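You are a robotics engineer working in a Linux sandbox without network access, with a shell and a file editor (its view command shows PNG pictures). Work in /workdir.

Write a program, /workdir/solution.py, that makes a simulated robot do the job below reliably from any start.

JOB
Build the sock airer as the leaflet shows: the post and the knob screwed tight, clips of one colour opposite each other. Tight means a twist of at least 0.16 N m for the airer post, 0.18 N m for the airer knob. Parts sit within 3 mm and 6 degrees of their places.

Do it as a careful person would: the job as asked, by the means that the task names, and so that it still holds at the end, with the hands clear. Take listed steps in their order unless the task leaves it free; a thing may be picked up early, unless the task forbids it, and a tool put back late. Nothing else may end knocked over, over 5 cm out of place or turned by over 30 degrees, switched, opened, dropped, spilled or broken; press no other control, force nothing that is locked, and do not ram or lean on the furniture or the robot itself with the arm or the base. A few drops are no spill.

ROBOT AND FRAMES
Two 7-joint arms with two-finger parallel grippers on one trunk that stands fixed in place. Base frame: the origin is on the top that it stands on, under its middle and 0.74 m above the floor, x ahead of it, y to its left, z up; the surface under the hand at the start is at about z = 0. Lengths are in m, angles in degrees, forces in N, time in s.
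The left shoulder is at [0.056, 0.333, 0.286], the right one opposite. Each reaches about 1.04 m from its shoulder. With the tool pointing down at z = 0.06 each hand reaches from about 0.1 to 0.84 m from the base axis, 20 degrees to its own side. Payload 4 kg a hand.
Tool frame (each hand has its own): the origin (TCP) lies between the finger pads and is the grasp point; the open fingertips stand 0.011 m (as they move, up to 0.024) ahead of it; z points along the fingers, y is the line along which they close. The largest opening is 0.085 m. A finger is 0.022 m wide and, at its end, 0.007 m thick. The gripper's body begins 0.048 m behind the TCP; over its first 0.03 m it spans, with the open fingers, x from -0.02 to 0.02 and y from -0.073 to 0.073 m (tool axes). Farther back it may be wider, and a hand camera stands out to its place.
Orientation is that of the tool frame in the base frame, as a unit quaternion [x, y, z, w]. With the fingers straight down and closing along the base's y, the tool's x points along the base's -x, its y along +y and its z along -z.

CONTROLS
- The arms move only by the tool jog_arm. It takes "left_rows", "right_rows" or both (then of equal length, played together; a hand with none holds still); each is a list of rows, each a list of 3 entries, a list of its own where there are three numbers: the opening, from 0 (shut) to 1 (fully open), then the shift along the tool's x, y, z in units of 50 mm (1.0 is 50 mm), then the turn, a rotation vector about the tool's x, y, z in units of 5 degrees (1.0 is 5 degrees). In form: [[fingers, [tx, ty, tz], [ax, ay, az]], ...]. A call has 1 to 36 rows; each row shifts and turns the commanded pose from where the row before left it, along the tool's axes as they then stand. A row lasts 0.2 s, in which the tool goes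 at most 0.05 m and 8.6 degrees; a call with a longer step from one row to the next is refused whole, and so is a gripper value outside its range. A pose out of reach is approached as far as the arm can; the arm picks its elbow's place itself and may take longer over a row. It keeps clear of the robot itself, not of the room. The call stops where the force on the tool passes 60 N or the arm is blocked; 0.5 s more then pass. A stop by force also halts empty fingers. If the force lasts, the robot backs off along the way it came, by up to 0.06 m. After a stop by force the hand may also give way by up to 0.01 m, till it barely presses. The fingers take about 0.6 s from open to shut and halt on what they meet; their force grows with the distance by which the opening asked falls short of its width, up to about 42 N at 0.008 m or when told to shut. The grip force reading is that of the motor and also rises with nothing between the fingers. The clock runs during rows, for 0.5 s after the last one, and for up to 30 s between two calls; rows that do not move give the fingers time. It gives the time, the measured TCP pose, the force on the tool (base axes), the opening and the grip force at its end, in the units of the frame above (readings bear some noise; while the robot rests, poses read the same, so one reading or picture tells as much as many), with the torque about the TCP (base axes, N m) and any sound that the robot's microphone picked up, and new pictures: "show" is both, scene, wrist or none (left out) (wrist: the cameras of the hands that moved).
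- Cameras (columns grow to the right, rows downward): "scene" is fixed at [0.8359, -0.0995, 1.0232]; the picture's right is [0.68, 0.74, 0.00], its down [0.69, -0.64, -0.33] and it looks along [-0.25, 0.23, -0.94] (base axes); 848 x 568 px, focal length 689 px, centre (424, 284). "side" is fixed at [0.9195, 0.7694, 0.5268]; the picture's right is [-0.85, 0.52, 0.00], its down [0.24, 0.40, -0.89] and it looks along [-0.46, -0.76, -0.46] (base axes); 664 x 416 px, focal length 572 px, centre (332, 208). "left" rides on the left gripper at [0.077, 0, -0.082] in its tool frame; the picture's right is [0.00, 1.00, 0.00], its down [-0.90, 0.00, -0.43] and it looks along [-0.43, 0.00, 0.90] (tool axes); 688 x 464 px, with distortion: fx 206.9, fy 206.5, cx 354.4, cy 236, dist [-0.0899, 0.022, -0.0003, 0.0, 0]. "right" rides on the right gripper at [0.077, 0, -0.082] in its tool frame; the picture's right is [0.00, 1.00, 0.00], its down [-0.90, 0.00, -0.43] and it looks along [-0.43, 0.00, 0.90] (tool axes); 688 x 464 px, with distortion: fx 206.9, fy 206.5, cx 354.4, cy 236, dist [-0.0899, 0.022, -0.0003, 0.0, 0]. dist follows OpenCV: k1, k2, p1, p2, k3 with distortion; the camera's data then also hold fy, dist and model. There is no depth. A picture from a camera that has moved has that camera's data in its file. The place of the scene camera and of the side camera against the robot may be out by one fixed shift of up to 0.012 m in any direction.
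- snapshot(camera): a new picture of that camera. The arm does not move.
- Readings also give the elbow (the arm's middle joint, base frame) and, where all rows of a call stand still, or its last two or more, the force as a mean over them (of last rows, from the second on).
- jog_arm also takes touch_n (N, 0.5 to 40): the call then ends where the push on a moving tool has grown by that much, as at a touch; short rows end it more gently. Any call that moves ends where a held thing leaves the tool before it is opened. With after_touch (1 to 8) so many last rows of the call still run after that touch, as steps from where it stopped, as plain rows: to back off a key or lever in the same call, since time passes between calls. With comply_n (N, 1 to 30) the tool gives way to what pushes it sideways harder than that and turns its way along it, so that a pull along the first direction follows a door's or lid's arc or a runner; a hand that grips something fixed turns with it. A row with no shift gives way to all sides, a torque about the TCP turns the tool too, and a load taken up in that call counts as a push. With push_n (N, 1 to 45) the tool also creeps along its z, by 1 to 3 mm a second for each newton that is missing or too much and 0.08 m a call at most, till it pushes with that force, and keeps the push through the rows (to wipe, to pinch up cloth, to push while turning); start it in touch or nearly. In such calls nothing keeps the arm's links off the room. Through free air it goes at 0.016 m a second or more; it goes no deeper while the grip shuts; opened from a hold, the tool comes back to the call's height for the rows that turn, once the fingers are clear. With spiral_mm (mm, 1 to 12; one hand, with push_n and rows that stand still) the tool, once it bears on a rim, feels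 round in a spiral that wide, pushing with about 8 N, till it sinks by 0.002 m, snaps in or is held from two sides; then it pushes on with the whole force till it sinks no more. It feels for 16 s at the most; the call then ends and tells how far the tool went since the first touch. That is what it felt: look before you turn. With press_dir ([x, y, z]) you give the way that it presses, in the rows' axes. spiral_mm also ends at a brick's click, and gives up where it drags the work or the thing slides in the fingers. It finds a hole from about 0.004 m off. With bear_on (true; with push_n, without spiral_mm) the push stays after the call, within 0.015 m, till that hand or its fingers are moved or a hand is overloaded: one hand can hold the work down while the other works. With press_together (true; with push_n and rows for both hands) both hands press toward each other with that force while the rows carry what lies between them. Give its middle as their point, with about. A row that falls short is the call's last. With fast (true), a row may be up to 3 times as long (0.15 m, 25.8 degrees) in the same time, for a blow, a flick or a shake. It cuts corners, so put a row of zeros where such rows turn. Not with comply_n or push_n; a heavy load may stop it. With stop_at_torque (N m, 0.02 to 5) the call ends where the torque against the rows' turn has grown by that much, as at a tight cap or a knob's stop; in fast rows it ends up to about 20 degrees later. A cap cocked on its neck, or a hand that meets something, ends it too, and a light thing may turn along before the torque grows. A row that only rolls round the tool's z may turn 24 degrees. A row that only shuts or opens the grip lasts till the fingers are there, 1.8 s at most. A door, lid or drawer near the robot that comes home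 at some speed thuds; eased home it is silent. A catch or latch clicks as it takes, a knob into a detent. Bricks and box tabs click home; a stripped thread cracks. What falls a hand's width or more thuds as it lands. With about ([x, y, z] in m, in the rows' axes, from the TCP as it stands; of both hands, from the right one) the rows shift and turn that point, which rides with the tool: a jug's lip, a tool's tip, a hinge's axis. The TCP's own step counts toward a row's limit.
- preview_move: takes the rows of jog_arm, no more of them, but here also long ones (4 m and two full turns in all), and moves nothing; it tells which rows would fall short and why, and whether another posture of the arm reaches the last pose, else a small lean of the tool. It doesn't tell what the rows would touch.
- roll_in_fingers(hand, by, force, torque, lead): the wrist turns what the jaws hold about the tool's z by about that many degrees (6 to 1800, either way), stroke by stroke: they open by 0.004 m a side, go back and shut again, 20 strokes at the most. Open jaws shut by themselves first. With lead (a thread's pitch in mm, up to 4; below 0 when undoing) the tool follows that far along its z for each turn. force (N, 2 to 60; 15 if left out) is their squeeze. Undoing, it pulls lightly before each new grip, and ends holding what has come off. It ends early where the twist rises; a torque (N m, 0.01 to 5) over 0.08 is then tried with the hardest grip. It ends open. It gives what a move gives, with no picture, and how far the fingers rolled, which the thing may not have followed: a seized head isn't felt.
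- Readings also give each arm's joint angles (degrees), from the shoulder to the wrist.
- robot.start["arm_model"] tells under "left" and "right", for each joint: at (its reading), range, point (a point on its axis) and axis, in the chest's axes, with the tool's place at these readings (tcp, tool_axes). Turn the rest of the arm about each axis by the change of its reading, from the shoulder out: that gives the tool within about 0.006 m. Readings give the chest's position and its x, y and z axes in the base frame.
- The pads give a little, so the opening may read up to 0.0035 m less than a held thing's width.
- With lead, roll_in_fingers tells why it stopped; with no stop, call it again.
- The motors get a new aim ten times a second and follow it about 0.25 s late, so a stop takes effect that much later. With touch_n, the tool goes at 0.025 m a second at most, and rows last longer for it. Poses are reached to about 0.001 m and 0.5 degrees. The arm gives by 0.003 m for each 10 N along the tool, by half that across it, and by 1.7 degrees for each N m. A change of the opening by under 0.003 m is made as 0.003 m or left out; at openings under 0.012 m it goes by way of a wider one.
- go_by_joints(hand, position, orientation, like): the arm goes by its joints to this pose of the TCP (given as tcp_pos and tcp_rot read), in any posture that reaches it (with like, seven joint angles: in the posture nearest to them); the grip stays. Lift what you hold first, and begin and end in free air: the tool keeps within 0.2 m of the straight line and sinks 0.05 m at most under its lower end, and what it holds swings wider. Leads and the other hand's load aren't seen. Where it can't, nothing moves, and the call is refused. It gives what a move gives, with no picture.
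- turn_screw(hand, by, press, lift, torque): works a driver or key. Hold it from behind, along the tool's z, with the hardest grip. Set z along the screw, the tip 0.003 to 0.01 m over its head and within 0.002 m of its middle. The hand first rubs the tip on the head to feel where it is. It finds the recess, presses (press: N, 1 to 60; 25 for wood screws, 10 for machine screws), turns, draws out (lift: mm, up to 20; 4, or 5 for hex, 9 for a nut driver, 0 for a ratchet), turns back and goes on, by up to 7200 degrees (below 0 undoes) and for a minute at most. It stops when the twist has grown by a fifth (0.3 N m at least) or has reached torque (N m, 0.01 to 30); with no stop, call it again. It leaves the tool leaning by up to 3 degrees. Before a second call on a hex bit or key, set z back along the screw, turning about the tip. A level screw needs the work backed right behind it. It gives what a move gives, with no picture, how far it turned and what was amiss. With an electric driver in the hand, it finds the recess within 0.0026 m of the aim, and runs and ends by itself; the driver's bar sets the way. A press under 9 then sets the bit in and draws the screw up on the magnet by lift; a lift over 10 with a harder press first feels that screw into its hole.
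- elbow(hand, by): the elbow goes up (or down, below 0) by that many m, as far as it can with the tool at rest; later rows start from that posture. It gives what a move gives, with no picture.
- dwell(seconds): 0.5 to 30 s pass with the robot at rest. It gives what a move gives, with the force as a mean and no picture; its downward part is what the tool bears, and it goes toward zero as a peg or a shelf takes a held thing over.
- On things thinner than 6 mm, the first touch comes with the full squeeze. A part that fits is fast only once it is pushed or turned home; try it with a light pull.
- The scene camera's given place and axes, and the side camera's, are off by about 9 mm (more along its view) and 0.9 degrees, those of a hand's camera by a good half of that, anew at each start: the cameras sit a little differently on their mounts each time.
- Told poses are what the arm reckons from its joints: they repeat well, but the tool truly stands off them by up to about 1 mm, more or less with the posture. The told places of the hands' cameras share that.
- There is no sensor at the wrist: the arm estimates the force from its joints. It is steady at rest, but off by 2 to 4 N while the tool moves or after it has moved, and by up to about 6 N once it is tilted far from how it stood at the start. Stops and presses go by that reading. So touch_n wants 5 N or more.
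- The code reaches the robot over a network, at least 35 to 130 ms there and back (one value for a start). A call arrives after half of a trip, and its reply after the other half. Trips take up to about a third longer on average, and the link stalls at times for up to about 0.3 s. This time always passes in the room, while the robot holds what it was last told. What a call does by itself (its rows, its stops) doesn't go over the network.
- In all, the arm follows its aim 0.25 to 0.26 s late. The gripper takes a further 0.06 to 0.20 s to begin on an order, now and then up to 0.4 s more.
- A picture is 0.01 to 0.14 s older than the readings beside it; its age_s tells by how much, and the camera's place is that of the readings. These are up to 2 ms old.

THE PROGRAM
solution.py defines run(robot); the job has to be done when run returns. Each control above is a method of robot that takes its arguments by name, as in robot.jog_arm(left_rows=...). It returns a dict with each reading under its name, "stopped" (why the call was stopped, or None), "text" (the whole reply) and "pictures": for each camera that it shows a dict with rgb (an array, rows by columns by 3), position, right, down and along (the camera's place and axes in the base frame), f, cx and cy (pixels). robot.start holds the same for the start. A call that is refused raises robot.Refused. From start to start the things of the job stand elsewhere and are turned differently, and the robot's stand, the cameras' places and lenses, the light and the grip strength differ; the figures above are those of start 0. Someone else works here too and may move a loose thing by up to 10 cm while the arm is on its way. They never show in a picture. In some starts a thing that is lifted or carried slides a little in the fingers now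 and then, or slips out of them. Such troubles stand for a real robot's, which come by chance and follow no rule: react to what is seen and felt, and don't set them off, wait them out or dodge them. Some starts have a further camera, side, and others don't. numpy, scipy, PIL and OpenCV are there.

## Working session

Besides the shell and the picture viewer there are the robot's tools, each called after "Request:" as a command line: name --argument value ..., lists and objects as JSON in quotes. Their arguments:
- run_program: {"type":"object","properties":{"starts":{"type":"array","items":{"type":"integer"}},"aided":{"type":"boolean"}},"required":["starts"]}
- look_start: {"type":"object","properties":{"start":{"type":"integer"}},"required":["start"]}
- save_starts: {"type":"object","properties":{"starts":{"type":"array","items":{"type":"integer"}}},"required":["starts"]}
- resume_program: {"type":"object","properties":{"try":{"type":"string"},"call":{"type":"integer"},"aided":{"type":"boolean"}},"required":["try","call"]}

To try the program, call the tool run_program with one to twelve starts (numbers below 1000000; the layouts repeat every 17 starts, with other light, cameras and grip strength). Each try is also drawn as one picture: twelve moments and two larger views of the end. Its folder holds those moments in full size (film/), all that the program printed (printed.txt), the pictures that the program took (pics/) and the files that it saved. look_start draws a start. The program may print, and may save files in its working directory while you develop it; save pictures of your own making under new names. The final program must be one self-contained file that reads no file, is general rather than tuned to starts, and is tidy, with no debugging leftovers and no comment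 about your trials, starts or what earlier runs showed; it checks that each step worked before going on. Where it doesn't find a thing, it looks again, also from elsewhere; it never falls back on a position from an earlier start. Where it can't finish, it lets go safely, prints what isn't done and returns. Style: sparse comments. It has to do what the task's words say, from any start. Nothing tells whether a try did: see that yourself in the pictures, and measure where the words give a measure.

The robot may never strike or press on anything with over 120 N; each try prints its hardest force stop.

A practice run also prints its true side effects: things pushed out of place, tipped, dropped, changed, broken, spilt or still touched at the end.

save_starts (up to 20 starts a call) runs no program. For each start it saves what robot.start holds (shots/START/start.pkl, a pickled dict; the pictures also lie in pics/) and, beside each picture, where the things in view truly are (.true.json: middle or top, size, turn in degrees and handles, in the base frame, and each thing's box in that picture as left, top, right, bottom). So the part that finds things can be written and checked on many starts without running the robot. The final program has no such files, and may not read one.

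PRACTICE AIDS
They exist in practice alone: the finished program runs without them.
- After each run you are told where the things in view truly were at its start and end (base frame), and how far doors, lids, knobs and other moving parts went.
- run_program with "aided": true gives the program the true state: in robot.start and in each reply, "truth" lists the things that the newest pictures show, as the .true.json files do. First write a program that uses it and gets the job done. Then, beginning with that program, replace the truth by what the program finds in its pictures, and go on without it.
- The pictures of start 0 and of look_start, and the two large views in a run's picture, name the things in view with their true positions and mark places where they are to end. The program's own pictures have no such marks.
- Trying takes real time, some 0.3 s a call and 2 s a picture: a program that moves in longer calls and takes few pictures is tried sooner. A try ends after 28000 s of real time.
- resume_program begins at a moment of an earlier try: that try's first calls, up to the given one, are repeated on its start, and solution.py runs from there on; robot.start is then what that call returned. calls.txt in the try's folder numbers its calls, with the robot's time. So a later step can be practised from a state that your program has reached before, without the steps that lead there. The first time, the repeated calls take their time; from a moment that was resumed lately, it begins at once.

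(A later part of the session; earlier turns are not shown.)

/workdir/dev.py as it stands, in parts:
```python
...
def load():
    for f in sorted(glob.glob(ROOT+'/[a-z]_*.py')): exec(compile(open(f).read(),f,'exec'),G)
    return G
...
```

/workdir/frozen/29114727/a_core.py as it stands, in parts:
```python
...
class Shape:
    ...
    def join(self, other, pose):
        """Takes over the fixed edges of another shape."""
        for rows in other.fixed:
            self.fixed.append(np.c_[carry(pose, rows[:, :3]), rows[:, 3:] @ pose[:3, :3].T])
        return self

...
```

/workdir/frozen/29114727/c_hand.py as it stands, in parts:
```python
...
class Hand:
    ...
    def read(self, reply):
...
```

Request:
run_program --starts '[170,171,172,173,174,175,176,178,180,182,184,186]' --aided true

```text
start 170: the program ran to its end; ended at 1376 s after 767 calls; force stops 0; side effects: none; picture: runs/051_start170/film.png
truly, at the start (base frame, m): airer foot middle [0.487, 0.071, 0.021], turned 154.0 degrees; airer hub middle [0.474, -0.193, 0.014], turned -112.0 degrees; airer arm middle [0.599, 0.263, 0.07], turned 86.0 degrees; orange sock clip middle [0.607, 0.364, 0.047], turned 86.0 degrees; airer arm middle [0.543, 0.267, 0.07], turned 86.0 degrees; blue sock clip middle [0.495, 0.372, 0.047], turned 86.0 degrees; airer arm middle [0.488, 0.271, 0.07], turned 86.0 degrees; orange sock clip middle [0.551, 0.368, 0.047], turned 86.0 degrees; airer arm middle [0.432, 0.275, 0.07], turned 86.0 degrees; blue sock clip middle [0.439, 0.376, 0.047], turned 86.0 degrees; lock disc middle [0.584, -0.175, 0.009], turned 90.0 degrees; airer post middle [0.521, -0.313, 0.019], turned 11.0 degrees; airer knob middle [0.584, -0.275, 0.023], turned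 90.0 degrees; sock airer leaflet middle [0.223, -0.043, 0.133], turned 94.0 degrees; airer arm tray middle [0.518, 0.31, 0.037], turned 86.0 degrees; airer post tray middle [0.524, -0.225, 0.009], turned 90.0 degrees
truly, at the end (base frame, m): airer foot middle [0.517, 0.07, 0.021], turned 153.0 degrees; airer hub middle [0.517, 0.07, 0.128], turned -168.0 degrees; airer arm middle [0.504, 0.134, 0.134], turned 102.0 degrees; orange sock clip middle [0.538, -0.031, 0.121], turned 102.0 degrees; airer arm middle [0.454, 0.058, 0.134], turned -168.0 degrees; blue sock clip middle [0.619, 0.092, 0.121], turned 11.0 degrees; airer arm middle [0.53, 0.007, 0.134], turned -78.0 degrees; orange sock clip middle [0.497, 0.172, 0.121], turned 103.0 degrees; airer arm middle [0.581, 0.084, 0.134], turned 11.0 degrees; blue sock clip middle [0.415, 0.05, 0.121], turned 12.0 degrees; lock disc middle [0.517, 0.071, 0.153], turned -36.0 degrees; airer post middle [0.517, 0.07, 0.1], turned -56.0 degrees; airer knob middle [0.517, 0.07, 0.177], turned -57.0 degrees; airer arm tray middle [0.518, 0.312, 0.037], turned 86.0 degrees; airer post tray middle [0.528, -0.225, 0.009], turned 90.0 degrees; thread tape reel middle [0.138, -0.507, 0.023], turned 90.0 degrees

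start 171: the program ran to its end; ended at 1352 s after 758 calls; force stops 0; side effects: none; picture: runs/051_start171/film.png
truly, at the start (base frame, m): airer foot middle [0.462, -0.037, 0.021], turned -161.0 degrees; airer hub middle [0.466, -0.299, 0.014], turned 88.0 degrees; airer arm middle [0.606, 0.176, 0.07], turned 89.0 degrees; orange sock clip middle [0.607, 0.278, 0.047], turned 89.0 degrees; airer arm middle [0.55, 0.177, 0.07], turned 89.0 degrees; blue sock clip middle [0.495, 0.28, 0.047], turned 89.0 degrees; airer arm middle [0.494, 0.178, 0.07], turned 89.0 degrees; orange sock clip middle [0.551, 0.279, 0.047], turned 89.0 degrees; airer arm middle [0.438, 0.179, 0.07], turned 89.0 degrees; blue sock clip middle [0.439, 0.281, 0.047], turned 89.0 degrees; lock disc middle [0.555, -0.305, 0.009], turned 65.0 degrees; airer post middle [0.476, -0.433, 0.019], turned -20.0 degrees; airer knob middle [0.593, -0.373, 0.019], turned -122.0 degrees; airer arm tray middle [0.522, 0.219, 0.037], turned 89.0 degrees; sock airer leaflet middle [0.214, 0.023, 0.133], turned 95.0 degrees; airer post tray middle [0.524, -0.351, 0.009], turned 88.0 degrees
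truly, at the end (base frame, m): airer foot middle [0.436, -0.047, 0.021], turned -169.0 degrees; airer hub middle [0.437, -0.047, 0.128], turned -92.0 degrees; airer arm middle [0.44, 0.017, 0.134], turned 87.0 degrees; orange sock clip middle [0.442, 0.057, 0.121], turned 88.0 degrees; airer arm middle [0.372, -0.045, 0.134], turned 178.0 degrees; blue sock clip middle [0.54, -0.053, 0.121], turned -3.0 degrees; airer arm middle [0.434, -0.112, 0.134], turned -92.0 degrees; orange sock clip middle [0.433, -0.149, 0.121], turned 88.0 degrees; airer arm middle [0.501, -0.051, 0.134], turned -3.0 degrees; blue sock clip middle [0.333, -0.043, 0.121], turned -1.0 degrees; lock disc middle [0.437, -0.047, 0.153], turned -146.0 degrees; airer post middle [0.436, -0.047, 0.1], turned -93.0 degrees; airer knob middle [0.436, -0.047, 0.177], turned -113.0 degrees; airer post tray middle [0.525, -0.351, 0.009], turned 88.0 degrees; blue pyjama top middle [0.496, 0.729, 0.035], its own corners (two of the hem, then the upper outer ends) [[0.472, 0.789, 0.001], [0.519, 0.738, 0.001], [0.485, 0.623, 0.001], [0.457, 0.704, 0.001]], the middle of its top edge [0.475, 0.713, 0.077], 17% lying open; airer arm tray middle [0.522, 0.219, 0.037], turned 89.0 degrees

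start 172: the program ran to its end; ended at 1427 s after 803 calls; force stops 0; side effects: none; picture: runs/051_start172/film.png
truly, at the start (base frame, m): airer foot middle [0.461, -0.013, 0.021], turned -174.0 degrees; airer hub middle [0.414, -0.225, 0.014], turned 90.0 degrees; airer arm middle [0.562, 0.24, 0.07], turned 91.0 degrees; orange sock clip middle [0.561, 0.341, 0.047], turned 91.0 degrees; airer arm middle [0.506, 0.239, 0.07], turned 91.0 degrees; blue sock clip middle [0.449, 0.34, 0.047], turned 91.0 degrees; airer arm middle [0.45, 0.239, 0.07], turned 91.0 degrees; orange sock clip middle [0.505, 0.341, 0.047], turned 91.0 degrees; airer arm middle [0.394, 0.238, 0.07], turned 91.0 degrees; blue sock clip middle [0.393, 0.34, 0.047], turned 91.0 degrees; lock disc middle [0.534, -0.225, 0.009], turned 90.0 degrees; airer post middle [0.485, -0.285, 0.019], turned 109.0 degrees; airer knob middle [0.534, -0.325, 0.023], turned 90.0 degrees; airer arm tray middle [0.477, 0.28, 0.037], turned 91.0 degrees; airer post tray middle [0.474, -0.275, 0.009], turned 90.0 degrees; sock airer leaflet middle [0.2, 0.005, 0.133], turned 82.0 degrees
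truly, at the end (base frame, m): airer foot middle [0.494, 0.018, 0.021], turned -174.0 degrees; airer hub middle [0.494, 0.017, 0.128], turned -171.0 degrees; airer arm middle [0.484, 0.081, 0.134], turned 99.0 degrees; orange sock clip middle [0.477, 0.119, 0.121], turned 99.0 degrees; airer arm middle [0.43, 0.007, 0.134], turned -171.0 degrees; blue sock clip middle [0.595, 0.034, 0.121], turned 8.0 degrees; airer arm middle [0.505, -0.047, 0.134], turned -81.0 degrees; orange sock clip middle [0.51, -0.084, 0.121], turned 100.0 degrees; airer arm middle [0.558, 0.028, 0.134], turned 9.0 degrees; blue sock clip middle [0.391, 0.001, 0.121], turned 9.0 degrees; lock disc middle [0.493, 0.018, 0.153], turned 85.0 degrees; airer post middle [0.494, 0.018, 0.1], turned -87.0 degrees; airer knob middle [0.494, 0.018, 0.177], turned 160.0 degrees; airer arm tray middle [0.477, 0.28, 0.037], turned 91.0 degrees; airer post tray middle [0.474, -0.281, 0.009], turned 90.0 degrees; blue pyjama top middle [0.446, 0.779, 0.035], its own corners (two of the hem, then the upper outer ends) [[0.422, 0.839, 0.001], [0.469, 0.788, 0.001], [0.435, 0.673, 0.001], [0.407, 0.754, 0.001]], the middle of its top edge [0.425, 0.763, 0.077], 17% lying open

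start 173: the program ran to its end; ended at 1381 s after 784 calls; force stops 0; side effects: none; picture: runs/051_start173/film.png
truly, at the start (base frame, m): airer foot middle [0.469, -0.014, 0.021], turned -152.0 degrees; airer hub middle [0.467, -0.287, 0.014], turned 117.0 degrees; airer arm middle [0.608, 0.184, 0.07], turned 90.0 degrees; orange sock clip middle [0.608, 0.285, 0.047], turned 90.0 degrees; airer arm middle [0.552, 0.184, 0.07], turned 90.0 degrees; blue sock clip middle [0.496, 0.285, 0.047], turned 90.0 degrees; airer arm middle [0.496, 0.184, 0.07], turned 90.0 degrees; orange sock clip middle [0.552, 0.285, 0.047], turned 90.0 degrees; airer arm middle [0.44, 0.184, 0.07], turned 90.0 degrees; blue sock clip middle [0.44, 0.285, 0.047], turned 90.0 degrees; lock disc middle [0.597, -0.267, 0.009], turned 175.0 degrees; airer post middle [0.48, -0.404, 0.019], turned 156.0 degrees; airer knob middle [0.595, -0.35, 0.019], turned -124.0 degrees; airer arm tray middle [0.524, 0.225, 0.037], turned 90.0 degrees; sock airer leaflet middle [0.216, 0.008, 0.133], turned 83.0 degrees; airer post tray middle [0.526, -0.326, 0.009], turned 83.0 degrees
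truly, at the end (base frame, m): airer foot middle [0.44, -0.083, 0.021], turned -152.0 degrees; airer hub middle [0.44, -0.083, 0.128], turned -3.0 degrees; airer arm middle [0.442, -0.018, 0.134], turned 87.0 degrees; orange sock clip middle [0.443, 0.02, 0.121], turned 87.0 degrees; airer arm middle [0.375, -0.08, 0.134], turned 177.0 degrees; blue sock clip middle [0.542, -0.087, 0.121], turned -3.0 degrees; airer arm middle [0.437, -0.147, 0.134], turned -92.0 degrees; orange sock clip middle [0.436, -0.186, 0.121], turned 90.0 degrees; airer arm middle [0.504, -0.085, 0.134], turned -2.0 degrees; blue sock clip middle [0.336, -0.078, 0.121], turned -3.0 degrees; lock disc middle [0.44, -0.083, 0.153], turned -151.0 degrees; airer post middle [0.44, -0.083, 0.1], turned -69.0 degrees; airer knob middle [0.44, -0.083, 0.177], turned -119.0 degrees; airer post tray middle [0.526, -0.326, 0.009], turned 83.0 degrees; blue pyjama top middle [0.496, 0.729, 0.035], its own corners (two of the hem, then the upper outer ends) [[0.472, 0.789, 0.001], [0.519, 0.738, 0.001], [0.485, 0.623, 0.001], [0.457, 0.704, 0.001]], the middle of its top edge [0.475, 0.713, 0.077], 17% lying open; airer arm tray middle [0.524, 0.225, 0.037], turned 90.0 degrees

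start 174: the program ran to its end; ended at 1394 s after 748 calls; force stops 0; side effects: none; picture: runs/051_start174/film.png
truly, at the start (base frame, m): airer foot middle [0.528, 0.013, 0.021], turned 95.0 degrees; airer hub middle [0.489, -0.175, 0.014], turned -7.0 degrees; airer arm middle [0.613, 0.271, 0.07], turned 92.0 degrees; orange sock clip middle [0.609, 0.373, 0.047], turned 92.0 degrees; airer arm middle [0.557, 0.269, 0.07], turned 92.0 degrees; blue sock clip middle [0.498, 0.369, 0.047], turned 92.0 degrees; airer arm middle [0.501, 0.267, 0.07], turned 92.0 degrees; orange sock clip middle [0.554, 0.371, 0.047], turned 92.0 degrees; airer arm middle [0.445, 0.265, 0.07], turned 92.0 degrees; blue sock clip middle [0.442, 0.367, 0.047], turned 92.0 degrees; lock disc middle [0.596, -0.185, 0.009], turned 94.0 degrees; airer post middle [0.541, -0.32, 0.019], turned 7.0 degrees; airer knob middle [0.602, -0.285, 0.023], turned 94.0 degrees; sock airer leaflet middle [0.219, -0.047, 0.133], turned 99.0 degrees; airer arm tray middle [0.528, 0.31, 0.037], turned 92.0 degrees; airer post tray middle [0.539, -0.238, 0.009], turned 94.0 degrees
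truly, at the end (base frame, m): airer foot middle [0.55, 0.055, 0.021], turned 94.0 degrees; airer hub middle [0.55, 0.055, 0.128], turned -167.0 degrees; airer arm middle [0.535, 0.119, 0.134], turned 103.0 degrees; orange sock clip middle [0.569, -0.046, 0.121], turned 101.0 degrees; airer arm middle [0.486, 0.042, 0.134], turned -168.0 degrees; blue sock clip middle [0.65, 0.077, 0.121], turned 11.0 degrees; airer arm middle [0.562, -0.008, 0.134], turned -79.0 degrees; orange sock clip middle [0.526, 0.156, 0.121], turned 103.0 degrees; airer arm middle [0.613, 0.069, 0.134], turned 12.0 degrees; blue sock clip middle [0.448, 0.034, 0.121], turned 13.0 degrees; lock disc middle [0.549, 0.055, 0.153], turned 126.0 degrees; airer post middle [0.55, 0.055, 0.1], turned -71.0 degrees; airer knob middle [0.55, 0.055, 0.177], turned 110.0 degrees; airer arm tray middle [0.528, 0.31, 0.037], turned 92.0 degrees; airer post tray middle [0.539, -0.239, 0.009], turned 94.0 degrees; thread tape reel middle [0.138, -0.507, 0.023], turned 90.0 degrees

start 175: the program ran to its end; ended at 1358 s after 746 calls; force stops 0; side effects: none; picture: runs/051_start175/film.png
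truly, at the start (base frame, m): airer foot middle [0.516, 0.008, 0.021], turned 156.0 degrees; airer hub middle [0.478, -0.19, 0.014], turned -162.0 degrees; airer arm middle [0.608, 0.284, 0.07], turned 90.0 degrees; orange sock clip middle [0.608, 0.385, 0.047], turned 90.0 degrees; airer arm middle [0.552, 0.284, 0.07], turned 90.0 degrees; blue sock clip middle [0.496, 0.385, 0.047], turned 90.0 degrees; airer arm middle [0.496, 0.284, 0.07], turned 90.0 degrees; orange sock clip middle [0.552, 0.385, 0.047], turned 90.0 degrees; airer arm middle [0.44, 0.284, 0.07], turned 90.0 degrees; blue sock clip middle [0.44, 0.385, 0.047], turned 90.0 degrees; lock disc middle [0.601, -0.202, 0.009], turned 103.0 degrees; airer post middle [0.491, -0.322, 0.019], turned 18.0 degrees; airer knob middle [0.602, -0.272, 0.023], turned 94.0 degrees; airer arm tray middle [0.524, 0.325, 0.037], turned 90.0 degrees; sock airer leaflet middle [0.201, 0.05, 0.133], turned 92.0 degrees; airer post tray middle [0.538, -0.227, 0.009], turned 94.0 degrees
truly, at the end (base frame, m): airer foot middle [0.476, 0.025, 0.021], turned 144.0 degrees; airer hub middle [0.476, 0.025, 0.128], turned 96.0 degrees; airer arm middle [0.47, 0.09, 0.134], turned 96.0 degrees; orange sock clip middle [0.488, -0.077, 0.121], turned 97.0 degrees; airer arm middle [0.412, 0.018, 0.134], turned -174.0 degrees; blue sock clip middle [0.374, 0.014, 0.121], turned 7.0 degrees; airer arm middle [0.484, -0.039, 0.134], turned -84.0 degrees; orange sock clip middle [0.466, 0.128, 0.121], turned 96.0 degrees; airer arm middle [0.541, 0.032, 0.134], turned 6.0 degrees; blue sock clip middle [0.579, 0.036, 0.121], turned 5.0 degrees; lock disc middle [0.476, 0.026, 0.153], turned -32.0 degrees; airer post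 middle [0.476, 0.025, 0.1], turned -68.0 degrees; airer knob middle [0.476, 0.025, 0.177], turned 5.0 degrees; airer arm tray middle [0.524, 0.325, 0.037], turned 90.0 degrees; airer post tray middle [0.538, -0.227, 0.009], turned 94.0 degrees; thread tape reel middle [0.138, -0.507, 0.023], turned 90.0 degrees

start 176: the program ran to its end; ended at 273 s after 170 calls; force stops 0; side effects: none; picture: runs/051_start176/film.png
truly, at the start (base frame, m): airer foot middle [0.508, 0.057, 0.021], turned 172.0 degrees; airer hub middle [0.508, -0.162, 0.014], turned -18.0 degrees; airer arm middle [0.604, 0.272, 0.07], turned 87.0 degrees; orange sock clip middle [0.61, 0.374, 0.047], turned 87.0 degrees; airer arm middle [0.548, 0.276, 0.07], turned 87.0 degrees; blue sock clip middle [0.498, 0.38, 0.047], turned 87.0 degrees; airer arm middle [0.492, 0.279, 0.07], turned 87.0 degrees; orange sock clip middle [0.554, 0.377, 0.047], turned 87.0 degrees; airer arm middle [0.436, 0.282, 0.07], turned 87.0 degrees; blue sock clip middle [0.442, 0.383, 0.047], turned 87.0 degrees; lock disc middle [0.603, -0.178, 0.009], turned -31.0 degrees; airer post middle [0.497, -0.245, 0.019], turned -15.0 degrees; airer knob middle [0.584, -0.275, 0.023], turned 90.0 degrees; sock airer leaflet middle [0.246, -0.022, 0.133], turned 84.0 degrees; airer arm tray middle [0.522, 0.318, 0.037], turned 87.0 degrees; airer post tray middle [0.524, -0.225, 0.009], turned 90.0 degrees
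truly, at the end (base frame, m): airer foot middle [0.523, 0.007, 0.021], turned 173.0 degrees; airer hub middle [0.488, -0.158, 0.014], turned 123.0 degrees; airer arm middle [0.604, 0.272, 0.07], turned 87.0 degrees; orange sock clip middle [0.61, 0.374, 0.047], turned 87.0 degrees; airer arm middle [0.548, 0.276, 0.07], turned 87.0 degrees; blue sock clip middle [0.498, 0.38, 0.047], turned 87.0 degrees; airer arm middle [0.492, 0.279, 0.07], turned 87.0 degrees; orange sock clip middle [0.554, 0.377, 0.047], turned 87.0 degrees; airer arm middle [0.436, 0.282, 0.07], turned 87.0 degrees; blue sock clip middle [0.442, 0.383, 0.047], turned 87.0 degrees; lock disc middle [0.549, -0.278, 0.009], turned -155.0 degrees; airer post middle [0.479, -0.225, 0.019], turned 90.0 degrees; airer knob middle [0.597, -0.31, 0.023], turned -147.0 degrees; airer post tray middle [0.524, -0.225, 0.009], turned 90.0 degrees; sock airer leaflet middle [0.246, -0.022, 0.133], turned 84.0 degrees; airer arm tray middle [0.522, 0.318, 0.037], turned 87.0 degrees
[170 t273 p28] FAIL Trouble('the right hand was stopped: stopped in row 9 (right hand): th

start 178: the program ran to its end; ended at 1395 s after 754 calls; force stops 0; side effects: none; picture: runs/051_start178/film.png
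truly, at the start (base frame, m): airer foot middle [0.477, -0.005, 0.021], turned -97.0 degrees; airer hub middle [0.466, -0.261, 0.014], turned 94.0 degrees; airer arm middle [0.589, 0.219, 0.07], turned 80.0 degrees; orange sock clip middle [0.607, 0.319, 0.047], turned 80.0 degrees; airer arm middle [0.534, 0.229, 0.07], turned 80.0 degrees; blue sock clip middle [0.497, 0.338, 0.047], turned 80.0 degrees; airer arm middle [0.479, 0.239, 0.07], turned 80.0 degrees; orange sock clip middle [0.552, 0.329, 0.047], turned 80.0 degrees; airer arm middle [0.424, 0.248, 0.07], turned 80.0 degrees; blue sock clip middle [0.442, 0.348, 0.047], turned 80.0 degrees; lock disc middle [0.557, -0.243, 0.009], turned 116.0 degrees; airer post middle [0.504, -0.353, 0.019], turned 61.0 degrees; airer knob middle [0.609, -0.305, 0.019], turned 38.0 degrees; sock airer leaflet middle [0.214, -0.05, 0.133], turned 99.0 degrees; airer arm tray middle [0.514, 0.274, 0.037], turned 80.0 degrees; airer post tray middle [0.529, -0.306, 0.009], turned 94.0 degrees
truly, at the end (base frame, m): airer foot middle [0.505, -0.02, 0.021], turned -96.0 degrees; airer hub middle [0.505, -0.02, 0.128], turned 94.0 degrees; airer arm middle [0.501, 0.045, 0.134], turned 94.0 degrees; orange sock clip middle [0.498, 0.084, 0.121], turned 94.0 degrees; airer arm middle [0.441, -0.024, 0.134], turned -176.0 degrees; blue sock clip middle [0.608, -0.012, 0.121], turned 2.0 degrees; airer arm middle [0.51, -0.084, 0.134], turned -86.0 degrees; orange sock clip middle [0.513, -0.123, 0.121], turned 100.0 degrees; airer arm middle [0.57, -0.015, 0.134], turned 4.0 degrees; blue sock clip middle [0.402, -0.027, 0.121], turned 5.0 degrees; lock disc middle [0.505, -0.019, 0.153], turned -25.0 degrees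; airer post middle [0.505, -0.02, 0.1], turned -52.0 degrees; airer knob middle [0.505, -0.02, 0.177], turned -105.0 degrees; airer arm tray middle [0.514, 0.275, 0.037], turned 80.0 degrees; airer post tray middle [0.529, -0.306, 0.009], turned 95.0 degrees; blue pyjama top middle [0.496, 0.779, 0.035], its own corners (two of the hem, then the upper outer ends) [[0.472, 0.839, 0.001], [0.519, 0.788, 0.001], [0.485, 0.673, 0.001], [0.457, 0.754, 0.001]], the middle of its top edge [0.474, 0.763, 0.077], 17% lying open

start 180: the program ran to its end; ended at 1368 s after 767 calls; force stops 0; side effects: none; picture: runs/051_start180/film.png
truly, at the start (base frame, m): airer foot middle [0.508, 0.032, 0.021], turned -63.0 degrees; airer hub middle [0.476, -0.198, 0.014], turned -166.0 degrees; airer arm middle [0.619, 0.284, 0.07], turned 96.0 degrees; orange sock clip middle [0.608, 0.384, 0.047], turned 96.0 degrees; airer arm middle [0.563, 0.278, 0.07], turned 96.0 degrees; blue sock clip middle [0.497, 0.372, 0.047], turned 96.0 degrees; airer arm middle [0.507, 0.272, 0.07], turned 96.0 degrees; orange sock clip middle [0.552, 0.378, 0.047], turned 96.0 degrees; airer arm middle [0.452, 0.266, 0.07], turned 96.0 degrees; blue sock clip middle [0.441, 0.366, 0.047], turned 96.0 degrees; lock disc middle [0.599, -0.179, 0.009], turned 93.0 degrees; airer post middle [0.494, -0.264, 0.019], turned 93.0 degrees; airer knob middle [0.604, -0.278, 0.023], turned 93.0 degrees; sock airer leaflet middle [0.238, -0.064, 0.133], turned 91.0 degrees; airer arm tray middle [0.531, 0.316, 0.037], turned 96.0 degrees; airer post tray middle [0.541, -0.232, 0.009], turned 93.0 degrees
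truly, at the end (base frame, m): airer foot middle [0.483, -0.021, 0.021], turned -67.0 degrees; airer hub middle [0.483, -0.021, 0.128], turned -176.0 degrees; airer arm middle [0.479, 0.043, 0.134], turned 94.0 degrees; orange sock clip middle [0.486, -0.124, 0.121], turned 94.0 degrees; airer arm middle [0.418, -0.025, 0.134], turned -177.0 degrees; blue sock clip middle [0.585, -0.017, 0.121], turned 1.0 degrees; airer arm middle [0.485, -0.086, 0.134], turned -88.0 degrees; orange sock clip middle [0.476, 0.083, 0.121], turned 93.0 degrees; airer arm middle [0.548, -0.018, 0.134], turned 2.0 degrees; blue sock clip middle [0.379, -0.027, 0.121], turned 3.0 degrees; lock disc middle [0.483, -0.021, 0.153], turned 27.0 degrees; airer post middle [0.483, -0.021, 0.1], turned -57.0 degrees; airer knob middle [0.483, -0.021, 0.177], turned 121.0 degrees; airer arm tray middle [0.531, 0.316, 0.037], turned 96.0 degrees; airer post tray middle [0.538, -0.231, 0.009], turned 93.0 degrees; thread tape reel middle [0.138, -0.507, 0.023], turned 90.0 degrees

start 182: the program ran to its end; ended at 149 s after 100 calls; force stops 0; side effects: none; picture: runs/051_start182/film.png
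truly, at the start (base frame, m): airer foot middle [0.482, 0.066, 0.021], turned -65.0 degrees; airer hub middle [0.481, -0.137, 0.014], turned 91.0 degrees; airer arm middle [0.606, 0.31, 0.07], turned 90.0 degrees; orange sock clip middle [0.606, 0.411, 0.047], turned 90.0 degrees; airer arm middle [0.55, 0.31, 0.07], turned 90.0 degrees; blue sock clip middle [0.494, 0.411, 0.047], turned 90.0 degrees; airer arm middle [0.494, 0.31, 0.07], turned 90.0 degrees; orange sock clip middle [0.55, 0.411, 0.047], turned 90.0 degrees; airer arm middle [0.438, 0.31, 0.07], turned 90.0 degrees; blue sock clip middle [0.438, 0.411, 0.047], turned 90.0 degrees; lock disc middle [0.575, -0.134, 0.009], turned 56.0 degrees; airer post middle [0.512, -0.243, 0.019], turned 11.0 degrees; airer knob middle [0.6, -0.211, 0.019], turned 34.0 degrees; sock airer leaflet middle [0.222, -0.007, 0.133], turned 73.0 degrees; airer arm tray middle [0.522, 0.351, 0.037], turned 90.0 degrees; airer post tray middle [0.542, -0.186, 0.009], turned 91.0 degrees
truly, at the end (base frame, m): airer foot middle [0.482, 0.066, 0.021], turned -65.0 degrees; airer hub middle [0.484, -0.139, 0.014], turned 83.0 degrees; airer arm middle [0.606, 0.31, 0.07], turned 90.0 degrees; orange sock clip middle [0.606, 0.411, 0.047], turned 90.0 degrees; airer arm middle [0.55, 0.31, 0.07], turned 90.0 degrees; blue sock clip middle [0.494, 0.411, 0.047], turned 90.0 degrees; airer arm middle [0.494, 0.31, 0.07], turned 90.0 degrees; orange sock clip middle [0.55, 0.411, 0.047], turned 90.0 degrees; airer arm middle [0.438, 0.31, 0.07], turned 90.0 degrees; blue sock clip middle [0.438, 0.411, 0.047], turned 90.0 degrees; lock disc middle [0.575, -0.134, 0.009], turned 56.0 degrees; airer post middle [0.581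, -0.262, 0.019], turned 80.0 degrees; airer knob middle [0.621, -0.188, 0.019], turned 73.0 degrees; airer post tray middle [0.542, -0.186, 0.009], turned 91.0 degrees; airer arm tray middle [0.522, 0.351, 0.037], turned 90.0 degrees; sock airer leaflet middle [0.222, -0.007, 0.133], turned 73.0 degrees
[100 t149 p19] FAIL Trouble('the part has left the right hand') ['File "/workdir/dev.py",

start 184: the program ran to its end; ended at 1344 s after 759 calls; force stops 0; side effects: none; picture: runs/051_start184/film.png
truly, at the start (base frame, m): airer foot middle [0.474, -0.12, 0.021], turned 176.0 degrees; airer hub middle [0.464, -0.325, 0.014], turned 90.0 degrees; airer arm middle [0.62, 0.141, 0.07], turned 96.0 degrees; orange sock clip middle [0.609, 0.242, 0.047], turned 96.0 degrees; airer arm middle [0.565, 0.135, 0.07], turned 96.0 degrees; blue sock clip middle [0.498, 0.229, 0.047], turned 96.0 degrees; airer arm middle [0.509, 0.129, 0.07], turned 96.0 degrees; orange sock clip middle [0.553, 0.236, 0.047], turned 96.0 degrees; airer arm middle [0.453, 0.122, 0.07], turned 96.0 degrees; blue sock clip middle [0.442, 0.223, 0.047], turned 96.0 degrees; lock disc middle [0.559, -0.325, 0.009], turned -30.0 degrees; airer post middle [0.481, -0.43, 0.019], turned 11.0 degrees; airer knob middle [0.583, -0.439, 0.019], turned 82.0 degrees; airer arm tray middle [0.532, 0.173, 0.037], turned 96.0 degrees; airer post tray middle [0.524, -0.375, 0.009], turned 90.0 degrees; sock airer leaflet middle [0.232, -0.062, 0.133], turned 100.0 degrees
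truly, at the end (base frame, m): airer foot middle [0.482, -0.11, 0.021], turned 176.0 degrees; airer hub middle [0.483, -0.11, 0.128], turned 86.0 degrees; airer arm middle [0.487, -0.045, 0.134], turned 87.0 degrees; orange sock clip middle [0.489, -0.006, 0.121], turned 86.0 degrees; airer arm middle [0.418, -0.104, 0.134], turned 175.0 degrees; blue sock clip middle [0.586, -0.12, 0.121], turned 174.0 degrees; airer arm middle [0.476, -0.174, 0.134], turned -96.0 degrees; orange sock clip middle [0.472, -0.212, 0.121], turned 90.0 degrees; airer arm middle [0.547, -0.116, 0.134], turned -6.0 degrees; blue sock clip middle [0.379, -0.1, 0.121], turned 179.0 degrees; lock disc middle [0.483, -0.11, 0.153], turned -56.0 degrees; airer post middle [0.482, -0.11, 0.1], turned -53.0 degrees; airer knob middle [0.482, -0.11, 0.177], turned -110.0 degrees; airer post tray middle [0.524, -0.377, 0.009], turned 90.0 degrees; blue pyjama top middle [0.496, 0.679, 0.035], its own corners (two of the hem, then the upper outer ends) [[0.472, 0.739, 0.001], [0.519, 0.688, 0.001], [0.485, 0.573, 0.001], [0.457, 0.654, 0.001]], the middle of its top edge [0.474, 0.663, 0.077], 17% lying open; airer arm tray middle [0.532, 0.173, 0.037], turned 96.0 degrees

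start 186: the program ran to its end; ended at 1421 s after 778 calls; force stops 0; side effects: none; picture: runs/051_start186/film.png
truly, at the start (base frame, m): airer foot middle [0.49, 0.07, 0.021], turned -45.0 degrees; airer hub middle [0.445, -0.15, 0.014], turned 41.0 degrees; airer arm middle [0.603, 0.318, 0.07], turned 87.0 degrees; orange sock clip middle [0.608, 0.419, 0.047], turned 87.0 degrees; airer arm middle [0.547, 0.321, 0.07], turned 87.0 degrees; blue sock clip middle [0.496, 0.425, 0.047], turned 87.0 degrees; airer arm middle [0.491, 0.324, 0.07], turned 87.0 degrees; orange sock clip middle [0.552, 0.422, 0.047], turned 87.0 degrees; airer arm middle [0.435, 0.327, 0.07], turned 87.0 degrees; blue sock clip middle [0.44, 0.428, 0.047], turned 87.0 degrees; lock disc middle [0.584, -0.125, 0.009], turned 90.0 degrees; airer post middle [0.472, -0.244, 0.019], turned 4.0 degrees; airer knob middle [0.579, -0.212, 0.019], turned -101.0 degrees; airer post tray middle [0.524, -0.175, 0.009], turned 90.0 degrees; airer arm tray middle [0.521, 0.364, 0.037], turned 87.0 degrees; blue pyjama top middle [0.496, 0.879, 0.035], its own corners (two of the hem, then the upper outer ends) [[0.472, 0.939, 0.001], [0.519, 0.888, 0.001], [0.485, 0.773, 0.001], [0.457, 0.854, 0.001]], the middle of its top edge [0.474, 0.863, 0.077], 17% lying open
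truly, at the end (base frame, m): airer foot middle [0.528, 0.13, 0.021], turned -46.0 degrees; airer hub middle [0.528, 0.13, 0.128], turned -159.0 degrees; airer arm middle [0.507, 0.191, 0.134], turned 109.0 degrees; orange sock clip middle [0.564, 0.034, 0.121], turned -69.0 degrees; airer arm middle [0.467, 0.108, 0.134], turned -160.0 degrees; blue sock clip middle [0.431, 0.094, 0.121], turned 21.0 degrees; airer arm middle [0.551, 0.069, 0.134], turned -70.0 degrees; orange sock clip middle [0.495, 0.227, 0.121], turned 109.0 degrees; airer arm middle [0.589, 0.151, 0.134], turned 19.0 degrees; blue sock clip middle [0.626, 0.164, 0.121], turned 18.0 degrees; lock disc middle [0.528, 0.129, 0.153], turned -58.0 degrees; airer post middle [0.528, 0.13, 0.1], turned -84.0 degrees; airer knob middle [0.528, 0.13, 0.177], turned -111.0 degrees; airer arm tray middle [0.52, 0.364, 0.037], turned 87.0 degrees; thread tape reel middle [0.138, -0.457, 0.023], turned 90.0 degrees; thread tape reel middle [0.14, -0.46, 0.008], turned 90.0 degrees
```

```bash
cd /workdir; python3 verdict.py 51 2>&1 | cut -c1-330; grep -E 'FAIL' runs/051_start176/log.txt runs/051_start182/log.txt | cut -c1-420; tail -8 runs/051_start176/log.txt | cut -c1-260; tail -7 runs/051_start182/log.txt | cut -c1-260
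```

```text
051_start170 ok step 21 1376s skews [0, 0, 0, -1] clips [0, 0, 1, 0] off 1.3 3 | 0.22 0.05  ; -0.01 0.14 T ; 0.56 0.22 T | ['0:a part is not where it was']
051_start171 ok step 21 1352s skews [-1, 0, 0, -1] clips [1, 0, 0, 1] off 1.6 3 | -0.05 0.00 T ; 0.57 0.06 T | []
051_start172 ok step 21 1427s skews [0, 0, 0, 0] clips [0, -1, 1, 0] off 1.4 3 | 0.16 -0.04  ; -0.19 -0.10 T ; 0.50 -0.02  | ['4:a part is not where it was', '4:the part has left the right hand']
051_start173 ok step 21 1381s skews [0, 0, 1, 1] clips [0, -1, 2, 0] off 1.1 3 | 0.30 0.11  ; 0.05 0.21 T ; 0.70 0.28  | ['0:a part is not where it was', '0:a part is not where it was']
051_start174 ok step 21 1394s skews [0, -1, -2, -1] clips [0, -1, 0, 1] off 0.7 3 | 0.12 0.05 T ; 0.54 0.09  | []
051_start175 ok step 21 1358s skews [0, 0, 0, 0] clips [1, 1, 0, -1] off 0.3 3 | 0.31 -0.16  ; 0.58 0.01  | []
051_start176 FAIL step 0 273s skews [-36, -36, -36, -36] clips [0, 0, 0, 0] off 63.7 0 |  | ['0:the part has left the right hand']
051_start178 ok step 21 1395s skews [0, 0, 0, 0] clips [0, -2, 6, 1] off 0.7 3 | 0.38 0.02  ; 0.47 -0.10  | []
051_start180 ok step 21 1368s skews [0, -1, -2, -2] clips [2, -1, -1, 0] off 1.6 3 | 0.26 -0.07  ; 0.17 0.05 T | ['4:a part is not where it was', '4:spiral']
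051_start182 FAIL step 0 149s skews [-1, -1, -1, -1] clips [0, 0, 0, 0] off 62.5 0 |  | []
051_start184 ok step 21 1344s skews [1, -1, -2, -2] clips [-1, 0, 6, 4] off 0.9 3 | 0.41 0.05  ; 0.69 0.16  | []
051_start186 ok step 21 1421s skews [-2, -1, -1, -2] clips [1, 1, 0, -1] off 1.2 3 | 0.07 0.04 T ; 0.69 0.15 T | ['0:a part is not where it was', '9:a part is not where it was']
runs/051_start176/log.txt:[170 t273 p28] FAIL Trouble('the right hand was stopped: stopped in row 9 (right hand): the held thing left the tool; the commanded pose is now the measured one') ['File "/workdir/dev.py", line 75, in main', 'ile "/workdir/dev.py", line 207, in hook', 'n/29114727/c_hand.py", line 120, in move', '/29114727/c_hand.py", line 114, in glide']
runs/051_start182/log.txt:[100 t149 p19] FAIL Trouble('the part has left the right hand') ['File "/workdir/dev.py", line 75, in main', 'ile "/workdir/dev.py", line 200, in hook', '29114727/c_hand.py", line 131, in travel', 'n/29114727/c_hand.py", line 127, in rise', 'n/29114727/c_hand.py", line 120, in move', '/29114727/c_hand.py", line 113, in glide', 'en/29114727/c_hand.py", line 73, in play']
[164 t263 p28]     jog_arm r 6  [508.4  57.7  70.4] F [-0.9, -2.0, 1.6] Tz 0.03 w 48.40 q [ 49  52  16  72 -15  59 -90] 
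[165 t265 p28]     jog_arm r 10 {'touch_n': 7} [508.4  57.7  42.3] F [-1.5, -0.6, 2.8] Tz 0.13 w 48.40 q [ 48  54  16  72 -16  56 -90] 
[166 t267 p28]     jog_arm r 2  [507.9  57.3  42.3] F [-3.9, -1.5, 5.5] Tz -0.07 w 27.60 q [ 48  54  16  72 -16  56 -90] 
[167 t268 p28]     jog_arm r 3  [508.   57.3  44.5] F [-2.7, -0.2, -11.2] Tz 0.07 w 27.60 q [ 49  54  16  73 -16  56 -90] 
[168 t270 p28]     jog_arm r 3  [509.   57.8  56.7] F [-2.0, 1.5, -10.1] Tz -0.11 w 27.60 q [ 49  53  16  72 -15  57 -90] 
[169 t271 p28]     jog_arm r 3  [508.2  57.8  49.5] F [-2.1, 1.1, -9.2] Tz 0.09 w 27.60 q [ 48  53  16  72 -16  56 -90] 
[170 t273 p28]     jog_arm r 9  [528.9 -12.9  52.1] F [0.5, 1.8, 3.0] Tz 0.17 w 0.00 q [ 42  50  15  80 -16  52 -82] stopped in row 9 (right hand): the held thing left the tool; the commanded pose is now the measured one
[170 t273 p28] FAIL Trouble('the right hand was stopped: stopped in row 9 (right hand): the held thing left the tool; the commanded pose is now the measured one') ['File "/workdir/dev.py", line 75, in main', 'ile "/workdir/dev.py", line 207, in hook', 'n/29114
[96 t142 p19]   fit HUB [19] 1.00 [ 480.69 -136.26    4.27] tilt 0.00 hd 1.43 d [-0.07  0.09  0.37  0.    0.    0.  ]
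[97 t144 p19]     jog_arm r 10 {'touch_n': 7} [ 480.5 -138.1   26.2] F [-1.3, -1.2, 2.1] Tz -0.06 w 64.80 q [ 36  43  18 104 -21  36  -4] 
[98 t146 p19]     jog_arm r 2  [ 481.3 -138.3   26.5] F [-1.7, -0.5, 0.8] Tz -0.13 w 55.90 q [ 36  43  18 103 -21  37  -4] 
[99 t147 p19]     jog_arm r 5  [ 481.8 -137.9   51.6] F [-0.1, -0.8, -0.2] Tz 0.02 w 55.90 q [ 37  41  19 103 -20  40  -6] 
[99 t147 p19] NOTE LAY hub -97 [34. 90.]
[100 t149 p19]     jog_arm r 5  [ 480.7 -138.3  199.3] F [1.1, -1.2, 0.9] Tz 0.03 w 0.00 q [ 40  27  24  93 -12  62 -12] stopped in row 5 (right hand): the held thing left the tool; the commanded pose is now the measured one right joints allow a turn about the
[100 t149 p19] FAIL Trouble('the part has left the right hand') ['File "/workdir/dev.py", line 75, in main', 'ile "/workdir/dev.py", line 200, in hook', '29114727/c_hand.py", line 131, in travel', 'n/29114727/c_hand.py", line 127, in rise', 'n/29114727/c_hand.
```

```bash
cd /workdir; cat > t_clipyaw.py <<'E'
import sys,pickle,glob,re,numpy as np
wrap=lambda a,p:(a+p/2)%p-p/2
for d in sys.argv[1:]:
    d=glob.glob('runs/%03d_start%s'%(int(d.split('.')[0]),d.split('.')[1]))[0]; log=open(d+'/log.txt').read()
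    st={m[2]:int(m[1]) for m in re.finditer(r' p(\d+)\] STEP \d+ (.*)',log)}
    print(d)
    for n in range(st['hanging clip 2']+1,st['hanging clip 3']+1):
        v=pickle.load(open(f'{d}/v{n:03d}.pkl','rb')); T=v['tool']
        cl=[x for x in v['truth'] if x['name']=='orange sock clip' and 'centre' in x]
        c=min(cl,key=lambda x:np.linalg.norm(1000*np.array(x['centre'])-T[:3,3])) if cl else None
        hd=np.degrees(np.arctan2(T[1,1],T[0,1]))-90
        f=re.findall(r'fit (?:CLIP|RAIL) \[%d\] (\S+) .*?tilt (\S+) hd (\S+)'%n,log)
        print(n,'gap %.0f'%v['gap'],'tool hd %.1f lean %.0f'%(wrap(hd,360),180-np.degrees(np.arccos(T[2,2]))),'true',c and (c['centre'],c['yaw'],'rel %.1f'%wrap(c['yaw']-hd,180)),f[-2:])
E
python3 t_clipyaw.py 51.184 51.178 51.173 51.171
```

```text
runs/051_start184
118 gap 40 tool hd 171.7 lean 0 true ([0.553, 0.236, 0.047], 96.0, 'rel -75.7') []
119 gap 40 tool hd 90.0 lean 0 true ([0.553, 0.236, 0.047], 96.0, 'rel 6.0') [('0.69', '0.00', '6.21')]
120 gap 36 tool hd 139.4 lean 10 true ([0.553, 0.236, 0.047], 96.0, 'rel -43.4') [('0.52', '0.00', '-83.79')]
121 gap 26 tool hd 127.0 lean 10 true ([0.426, -0.151, 0.256], 90.0, 'rel -37.0') [('0.81', '0.33', '-96.13'), ('0.81', '0.33', '-96.13')]
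122 gap 26 tool hd 126.5 lean 10 true ([0.472, -0.213, 0.193], 90.0, 'rel -36.5') [('0.70', '0.51', '-96.55'), ('0.70', '0.51', '-96.55')]
123 gap 26 tool hd 126.5 lean 10 true ([0.472, -0.212, 0.121], 90.0, 'rel -36.5') [('0.68', '0.30', '-96.51'), ('0.68', '0.30', '-96.51')]
124 gap 40 tool hd 134.8 lean 0 true ([0.472, -0.212, 0.121], 90.0, 'rel -44.8') [('0.58', '0.71', '-96.49')]
runs/051_start178
116 gap 40 tool hd 172.0 lean 0 true ([0.552, 0.329, 0.047], 80.0, 'rel 88.0') []
117 gap 40 tool hd 90.2 lean 0 true ([0.552, 0.329, 0.047], 80.0, 'rel -10.2') [('0.70', '0.00', '-10.05')]
118 gap 36 tool hd 120.5 lean 0 true ([0.552, 0.329, 0.047], 80.0, 'rel -40.5') [('0.63', '0.00', '-100.05')]
119 gap 26 tool hd 134.9 lean 0 true ([0.458, -0.067, 0.257], 100.0, 'rel -34.9') [('0.87', '0.04', '-85.88')]
120 gap 26 tool hd 134.9 lean 0 true ([0.512, -0.122, 0.192], 100.0, 'rel -34.9') [('0.84', '0.42', '-85.80'), ('0.84', '0.42', '-85.80')]
121 gap 26 tool hd 134.9 lean 0 true ([0.513, -0.123, 0.122], 100.0, 'rel -34.9') [('0.83', '0.53', '-85.73'), ('0.83', '0.53', '-85.73')]
122 gap 40 tool hd 134.9 lean 0 true ([0.513, -0.123, 0.121], 100.0, 'rel -34.9') [('0.66', '0.26', '-85.84')]
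runs/051_start173
122 gap 40 tool hd 172.0 lean 0 true ([0.552, 0.285, 0.047], 90.0, 'rel -82.0') []
123 gap 40 tool hd 90.1 lean 0 true ([0.552, 0.285, 0.047], 90.0, 'rel -0.1') [('0.72', '0.00', '-0.04')]
124 gap 37 tool hd 128.2 lean 0 true ([0.552, 0.285, 0.047], 90.0, 'rel -38.2') [('0.69', '0.00', '-90.04')]
125 gap 26 tool hd 126.2 lean 0 true ([0.39, -0.125, 0.255], 90.0, 'rel -36.2') [('0.91', '0.07', '-92.57')]
126 gap 26 tool hd 126.3 lean 0 true ([0.436, -0.186, 0.192], 90.0, 'rel -36.3') [('0.88', '0.20', '-92.53')]
127 gap 26 tool hd 126.3 lean 0 true ([0.436, -0.186, 0.121], 90.0, 'rel -36.3') [('0.83', '0.22', '-92.57'), ('0.83', '0.22', '-92.57')]
128 gap 40 tool hd 134.9 lean 0 true ([0.436, -0.186, 0.121], 90.0, 'rel -44.9') [('0.72', '0.28', '-92.53')]
runs/051_start171
117 gap 39 tool hd 171.6 lean 0 true ([0.551, 0.279, 0.047], 89.0, 'rel -82.6') []
118 gap 39 tool hd 90.0 lean 0 true ([0.551, 0.279, 0.047], 89.0, 'rel -1.0') [('0.72', '0.00', '-1.11')]
119 gap 36 tool hd 128.8 lean 0 true ([0.551, 0.279, 0.047], 89.0, 'rel -39.8') [('0.72', '0.00', '-91.11')]
120 gap 26 tool hd 128.1 lean 0 true ([0.385, -0.089, 0.257], 88.0, 'rel -40.1') [('0.88', '0.63', '-92.37')]
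121 gap 26 tool hd 127.6 lean 0 true ([0.433, -0.15, 0.192], 87.0, 'rel -40.6') [('0.85', '0.11', '-92.95')]
122 gap 26 tool hd 128.1 lean 0 true ([0.433, -0.149, 0.121], 88.0, 'rel -40.1') [('0.82', '0.22', '-92.54'), ('0.82', '0.22', '-92.54')]
123 gap 40 tool hd 135.1 lean 0 true ([0.433, -0.149, 0.121], 88.0, 'rel -47.1') [('0.55', '0.46', '-92.49')]
```

```bash
cd /workdir; for s in "178 118" "184 120" "171 119"; do set -- $s; echo == $1; grep -E " p$2\]" runs/051_start$1/log.txt | cut -c1-150 | head -8; python3 - <<E
import pickle,numpy as np
v=pickle.load(open('runs/051_start$1/v$2.pkl','rb')); print([x['centre'] for x in v['truth'] if x['name']=='orange sock clip'], v['tool'][:3,3].round(1))
E
done
```

```text
== 178
[638 t1196 p118]   fit CLIP [118] 0.63 [551.53 328.73   8.4 ] tilt 0.00 hd -100.05 d [-0.08 -0.02  0.37  0.    0.    0.  ]
[639 t1199 p118]     jog_arm l 10 {'touch_n': 7} [552.2 328.4  99.7] F [-2.5, 0.5, 2.2] Tz -0.17 w 36.30 q [-28  48 -48  93  41  58  26] 
[640 t1200 p118]     jog_arm l 2  [552.  328.5  99.6] F [-3.4, -0.8, 1.6] Tz -0.13 w 26.00 q [-28  48 -48  93  40  58  26] 
[641 t1201 p118]     jog_arm l 5  [552.  328.5 124.6] F [-2.9, 1.0, -3.4] Tz -0.32 w 26.00 q [-28  46 -49  91  38  61  28] 
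[642 t1203 p118]     jog_arm l 6  [551.5 328.7 179.4] F [-3.3, 1.1, -2.2] Tz -0.17 w 26.00 q [-30  42 -52  87  34  68  31] 
[643 t1205 p118]     jog_arm l 5  [552.2 328.7 310.2] F [-1.1, 0.4, 0.2] Tz -0.13 w 26.00 q [-29  35 -55  72  28  87  37] 
[644 t1208 p118]     jog_arm l 12  [457.9 -67.7 309.6] F [-2.3, 0.0, -0.1] Tz -0.14 w 25.50 q [ 26  43 -48  54  30  93 -18] 
[[0.607, 0.319, 0.047], [0.552, 0.329, 0.047]] [550.6 329.4 127.2]
== 184
[639 t1146 p120]   fit CLIP [120] 0.52 [552.9  235.35   7.97] tilt 0.00 hd -83.79 d [-0.33 -0.13 -0.06  0.    0.   -0.  ]
[640 t1149 p120]     jog_arm l 10 {'touch_n': 7} [552.3 236.6  99.6] F [1.9, -1.2, -1.7] Tz 0.07 w 36.50 q [  4  35  -4 102  -5  35  37] 
[641 t1150 p120]     jog_arm l 2  [552.3 236.5  99.6] F [2.3, -1.1, -1.3] Tz 0.07 w 25.90 q [  4  35  -4 102  -5  35  37] 
[642 t1152 p120]     jog_arm l 5  [551.8 236.2 125.4] F [1.6, -1.6, -2.0] Tz -0.15 w 25.90 q [  4  32  -4 100  -5  39  36] 
[643 t1153 p120]     jog_arm l 6  [551.6 236.3 180.2] F [1.2, -2.0, 0.6] Tz -0.22 w 25.90 q [ 4 28 -4 96 -5 48 35] 
[644 t1155 p120]     jog_arm l 5  [551.6 236.6 309.6] F [1.1, -1.7, -1.3] Tz -0.07 w 25.90 q [ 4 21 -4 82 -4 70 34] 
[645 t1158 p120]     jog_arm l 12  [ 424.6 -150.2  308.4] F [-0.5, -2.3, 0.2] Tz -0.03 w 25.60 q [ 48  35 -10  60   6  76  -4] 
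[[0.609, 0.242, 0.047], [0.553, 0.236, 0.047]] [551.1 236.9 128.3]
== 171
[643 t1160 p119]   fit CLIP [119] 0.72 [550.74 278.72   8.08] tilt 0.00 hd -91.11 d [-0.07  0.07  0.05  0.    0.    0.  ]
[644 t1162 p119]     jog_arm l 10 {'touch_n': 7} [551.1 278.3  98.4] F [-0.4, 0.5, 1.1] Tz 0.20 w 36.50 q [13 38 11 94 -9 49 53] 
[645 t1164 p119]     jog_arm l 2  [551.1 278.2  98.8] F [-0.3, 0.7, 1.9] Tz 0.20 w 25.90 q [13 38 11 94 -9 49 52] 
[646 t1165 p119]     jog_arm l 5  [551.2 279.  123.4] F [-0.6, 1.6, -1.0] Tz -0.03 w 25.90 q [13 36 12 93 -8 52 52] 
[647 t1167 p119]     jog_arm l 6  [550.6 278.8 178.7] F [-0.5, 1.0, -0.8] Tz 0.00 w 25.90 q [14 32 12 89 -7 60 51] 
[648 t1169 p119]     jog_arm l 5  [551.  278.9 308.7] F [0.4, 0.7, 0.6] Tz -0.08 w 25.90 q [13 26 12 73 -5 82 49] 
[649 t1172 p119]     jog_arm l 12  [385.6 -89.1 308.6] F [0.5, 1.9, 0.7] Tz 0.07 w 25.90 q [55 31  6 64 -3 85  2] 
[[0.607, 0.278, 0.047], [0.551, 0.279, 0.047]] [550.5 278.5 126.8]
```

```bash
cd /workdir; cat > t_clipyaw2.py <<'E'
import sys,pickle,glob,re,numpy as np
wrap=lambda a,p:(a+p/2)%p-p/2
R=[]
for d in sorted(sum([glob.glob(f'runs/{a}_start*') for a in sys.argv[1:]],[])):
    log=open(d+'/log.txt').read()
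    st={m[2]:int(m[1]) for m in re.finditer(r' p(\d+)\] STEP \d+ (.*)',log)}
    if 'hanging clip 1' not in st: continue
    prev=None; k=0
    for n in range(st['hanging clip 1']+1,len(glob.glob(d+'/v*.pkl'))+1):
        v=pickle.load(open(f'{d}/v{n:03d}.pkl','rb')); T=v['tool']
        cl=[x for x in v['truth'] if 'sock clip' in x['name'] and 'centre' in x]
        if not cl: continue
        c=min(cl,key=lambda x:np.linalg.norm(1000*np.array(x['centre'][:2])-T[:2,3]-50*T[:2,2]))
        rel=wrap(c['yaw']-np.degrees(np.arctan2(T[1,1],T[0,1]))+90,180)
        if prev and prev[0]>33 and v['gap']<28: k+=1; R.append((prev[1],wrap(rel-prev[1],180),k,180-np.degrees(np.arccos(T[2,2])),v['gap'],d[5:]))
        prev=(v['gap'],rel)
R.sort(); pickle.dump(R,open('/tmp/R.pkl','wb'))
print(len(R),'sd',np.std([r[1] for r in R]))
print(' '.join('%.0f:%+.0f'%r[:2] for r in R))
print([(round(r[0]),round(r[1]),r[2],round(r[3]),round(r[4],1),r[5]) for r in R if abs(r[1])>2.5])
E
python3 t_clipyaw2.py 040 046 051
```

```text
136 sd 6.077859641551007
-62:+1 -61:-0 -60:+0 -58:+2 -58:+0 -58:+1 -57:-0 -57:-0 -56:-0 -56:+0 -56:+0 -56:-0 -56:+0 -56:-0 -55:-0 -55:-1 -55:-0 -55:-0 -54:-0 -54:+0 -54:+0 -54:-2 -54:-1 -54:-2 -54:-1 -53:+0 -53:+0 -53:-1 -53:-0 -53:-1 -52:+0 -51:+0 -51:+0 -49:-1 -44:-0 -43:+2 -43:+6 -43:-1 -43:+1 -42:+0 -41:+1 -41:+0 -41:+6 -40:+0 -40:+0 -40:-0 -40:-0 -40:+0 -40:-0 -39:+0 -39:+0 -39:-1 -39:+1 -39:+0 -39:-0 -38:+0 -38:+2 -38:-0 -38:-0 -38:+0 -37:-0 -37:-0 -37:+3 -37:-70 -37:+0 -36:+2 -34:-0 -34:+0 32:+1 33:+1 34:+1 34:+0 35:+0 35:-0 35:+0 36:-0 36:+1 36:-0 36:-2 36:+0 36:-0 37:+0 37:+0 37:-3 37:-2 37:+0 37:+1 38:+1 38:+1 38:-2 38:-1 38:-1 38:-1 38:+0 39:+0 39:-0 39:-2 39:-0 40:-1 40:+1 42:-1 42:-1 46:-0 47:-0 47:+1 48:+4 50:+0 50:-0 50:-0 50:+0 51:+1 52:+1 52:+0 52:-0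 52:+0 52:+0 52:-1 52:-0 53:+1 53:+0 53:+0 53:+0 54:+0 54:+1 55:+0 55:+1 55:+0 55:+1 55:-0 55:-0 55:+0 55:+0 56:-0 56:-0 59:-0 60:-1
[(-43, 6, 2, 10, np.float64(25.6), '051_start184'), (-41, 6, 2, 0, np.float64(25.5), '051_start178'), (-37, 3, 2, 0, np.float64(25.6), '046_start169'), (-37, -70, 4, 0, np.float64(12.0), '040_start123'), (37, -3, 1, 0, np.float64(25.5), '040_start126'), (48, 4, 3, 0, np.float64(25.6), '051_start184')]
```

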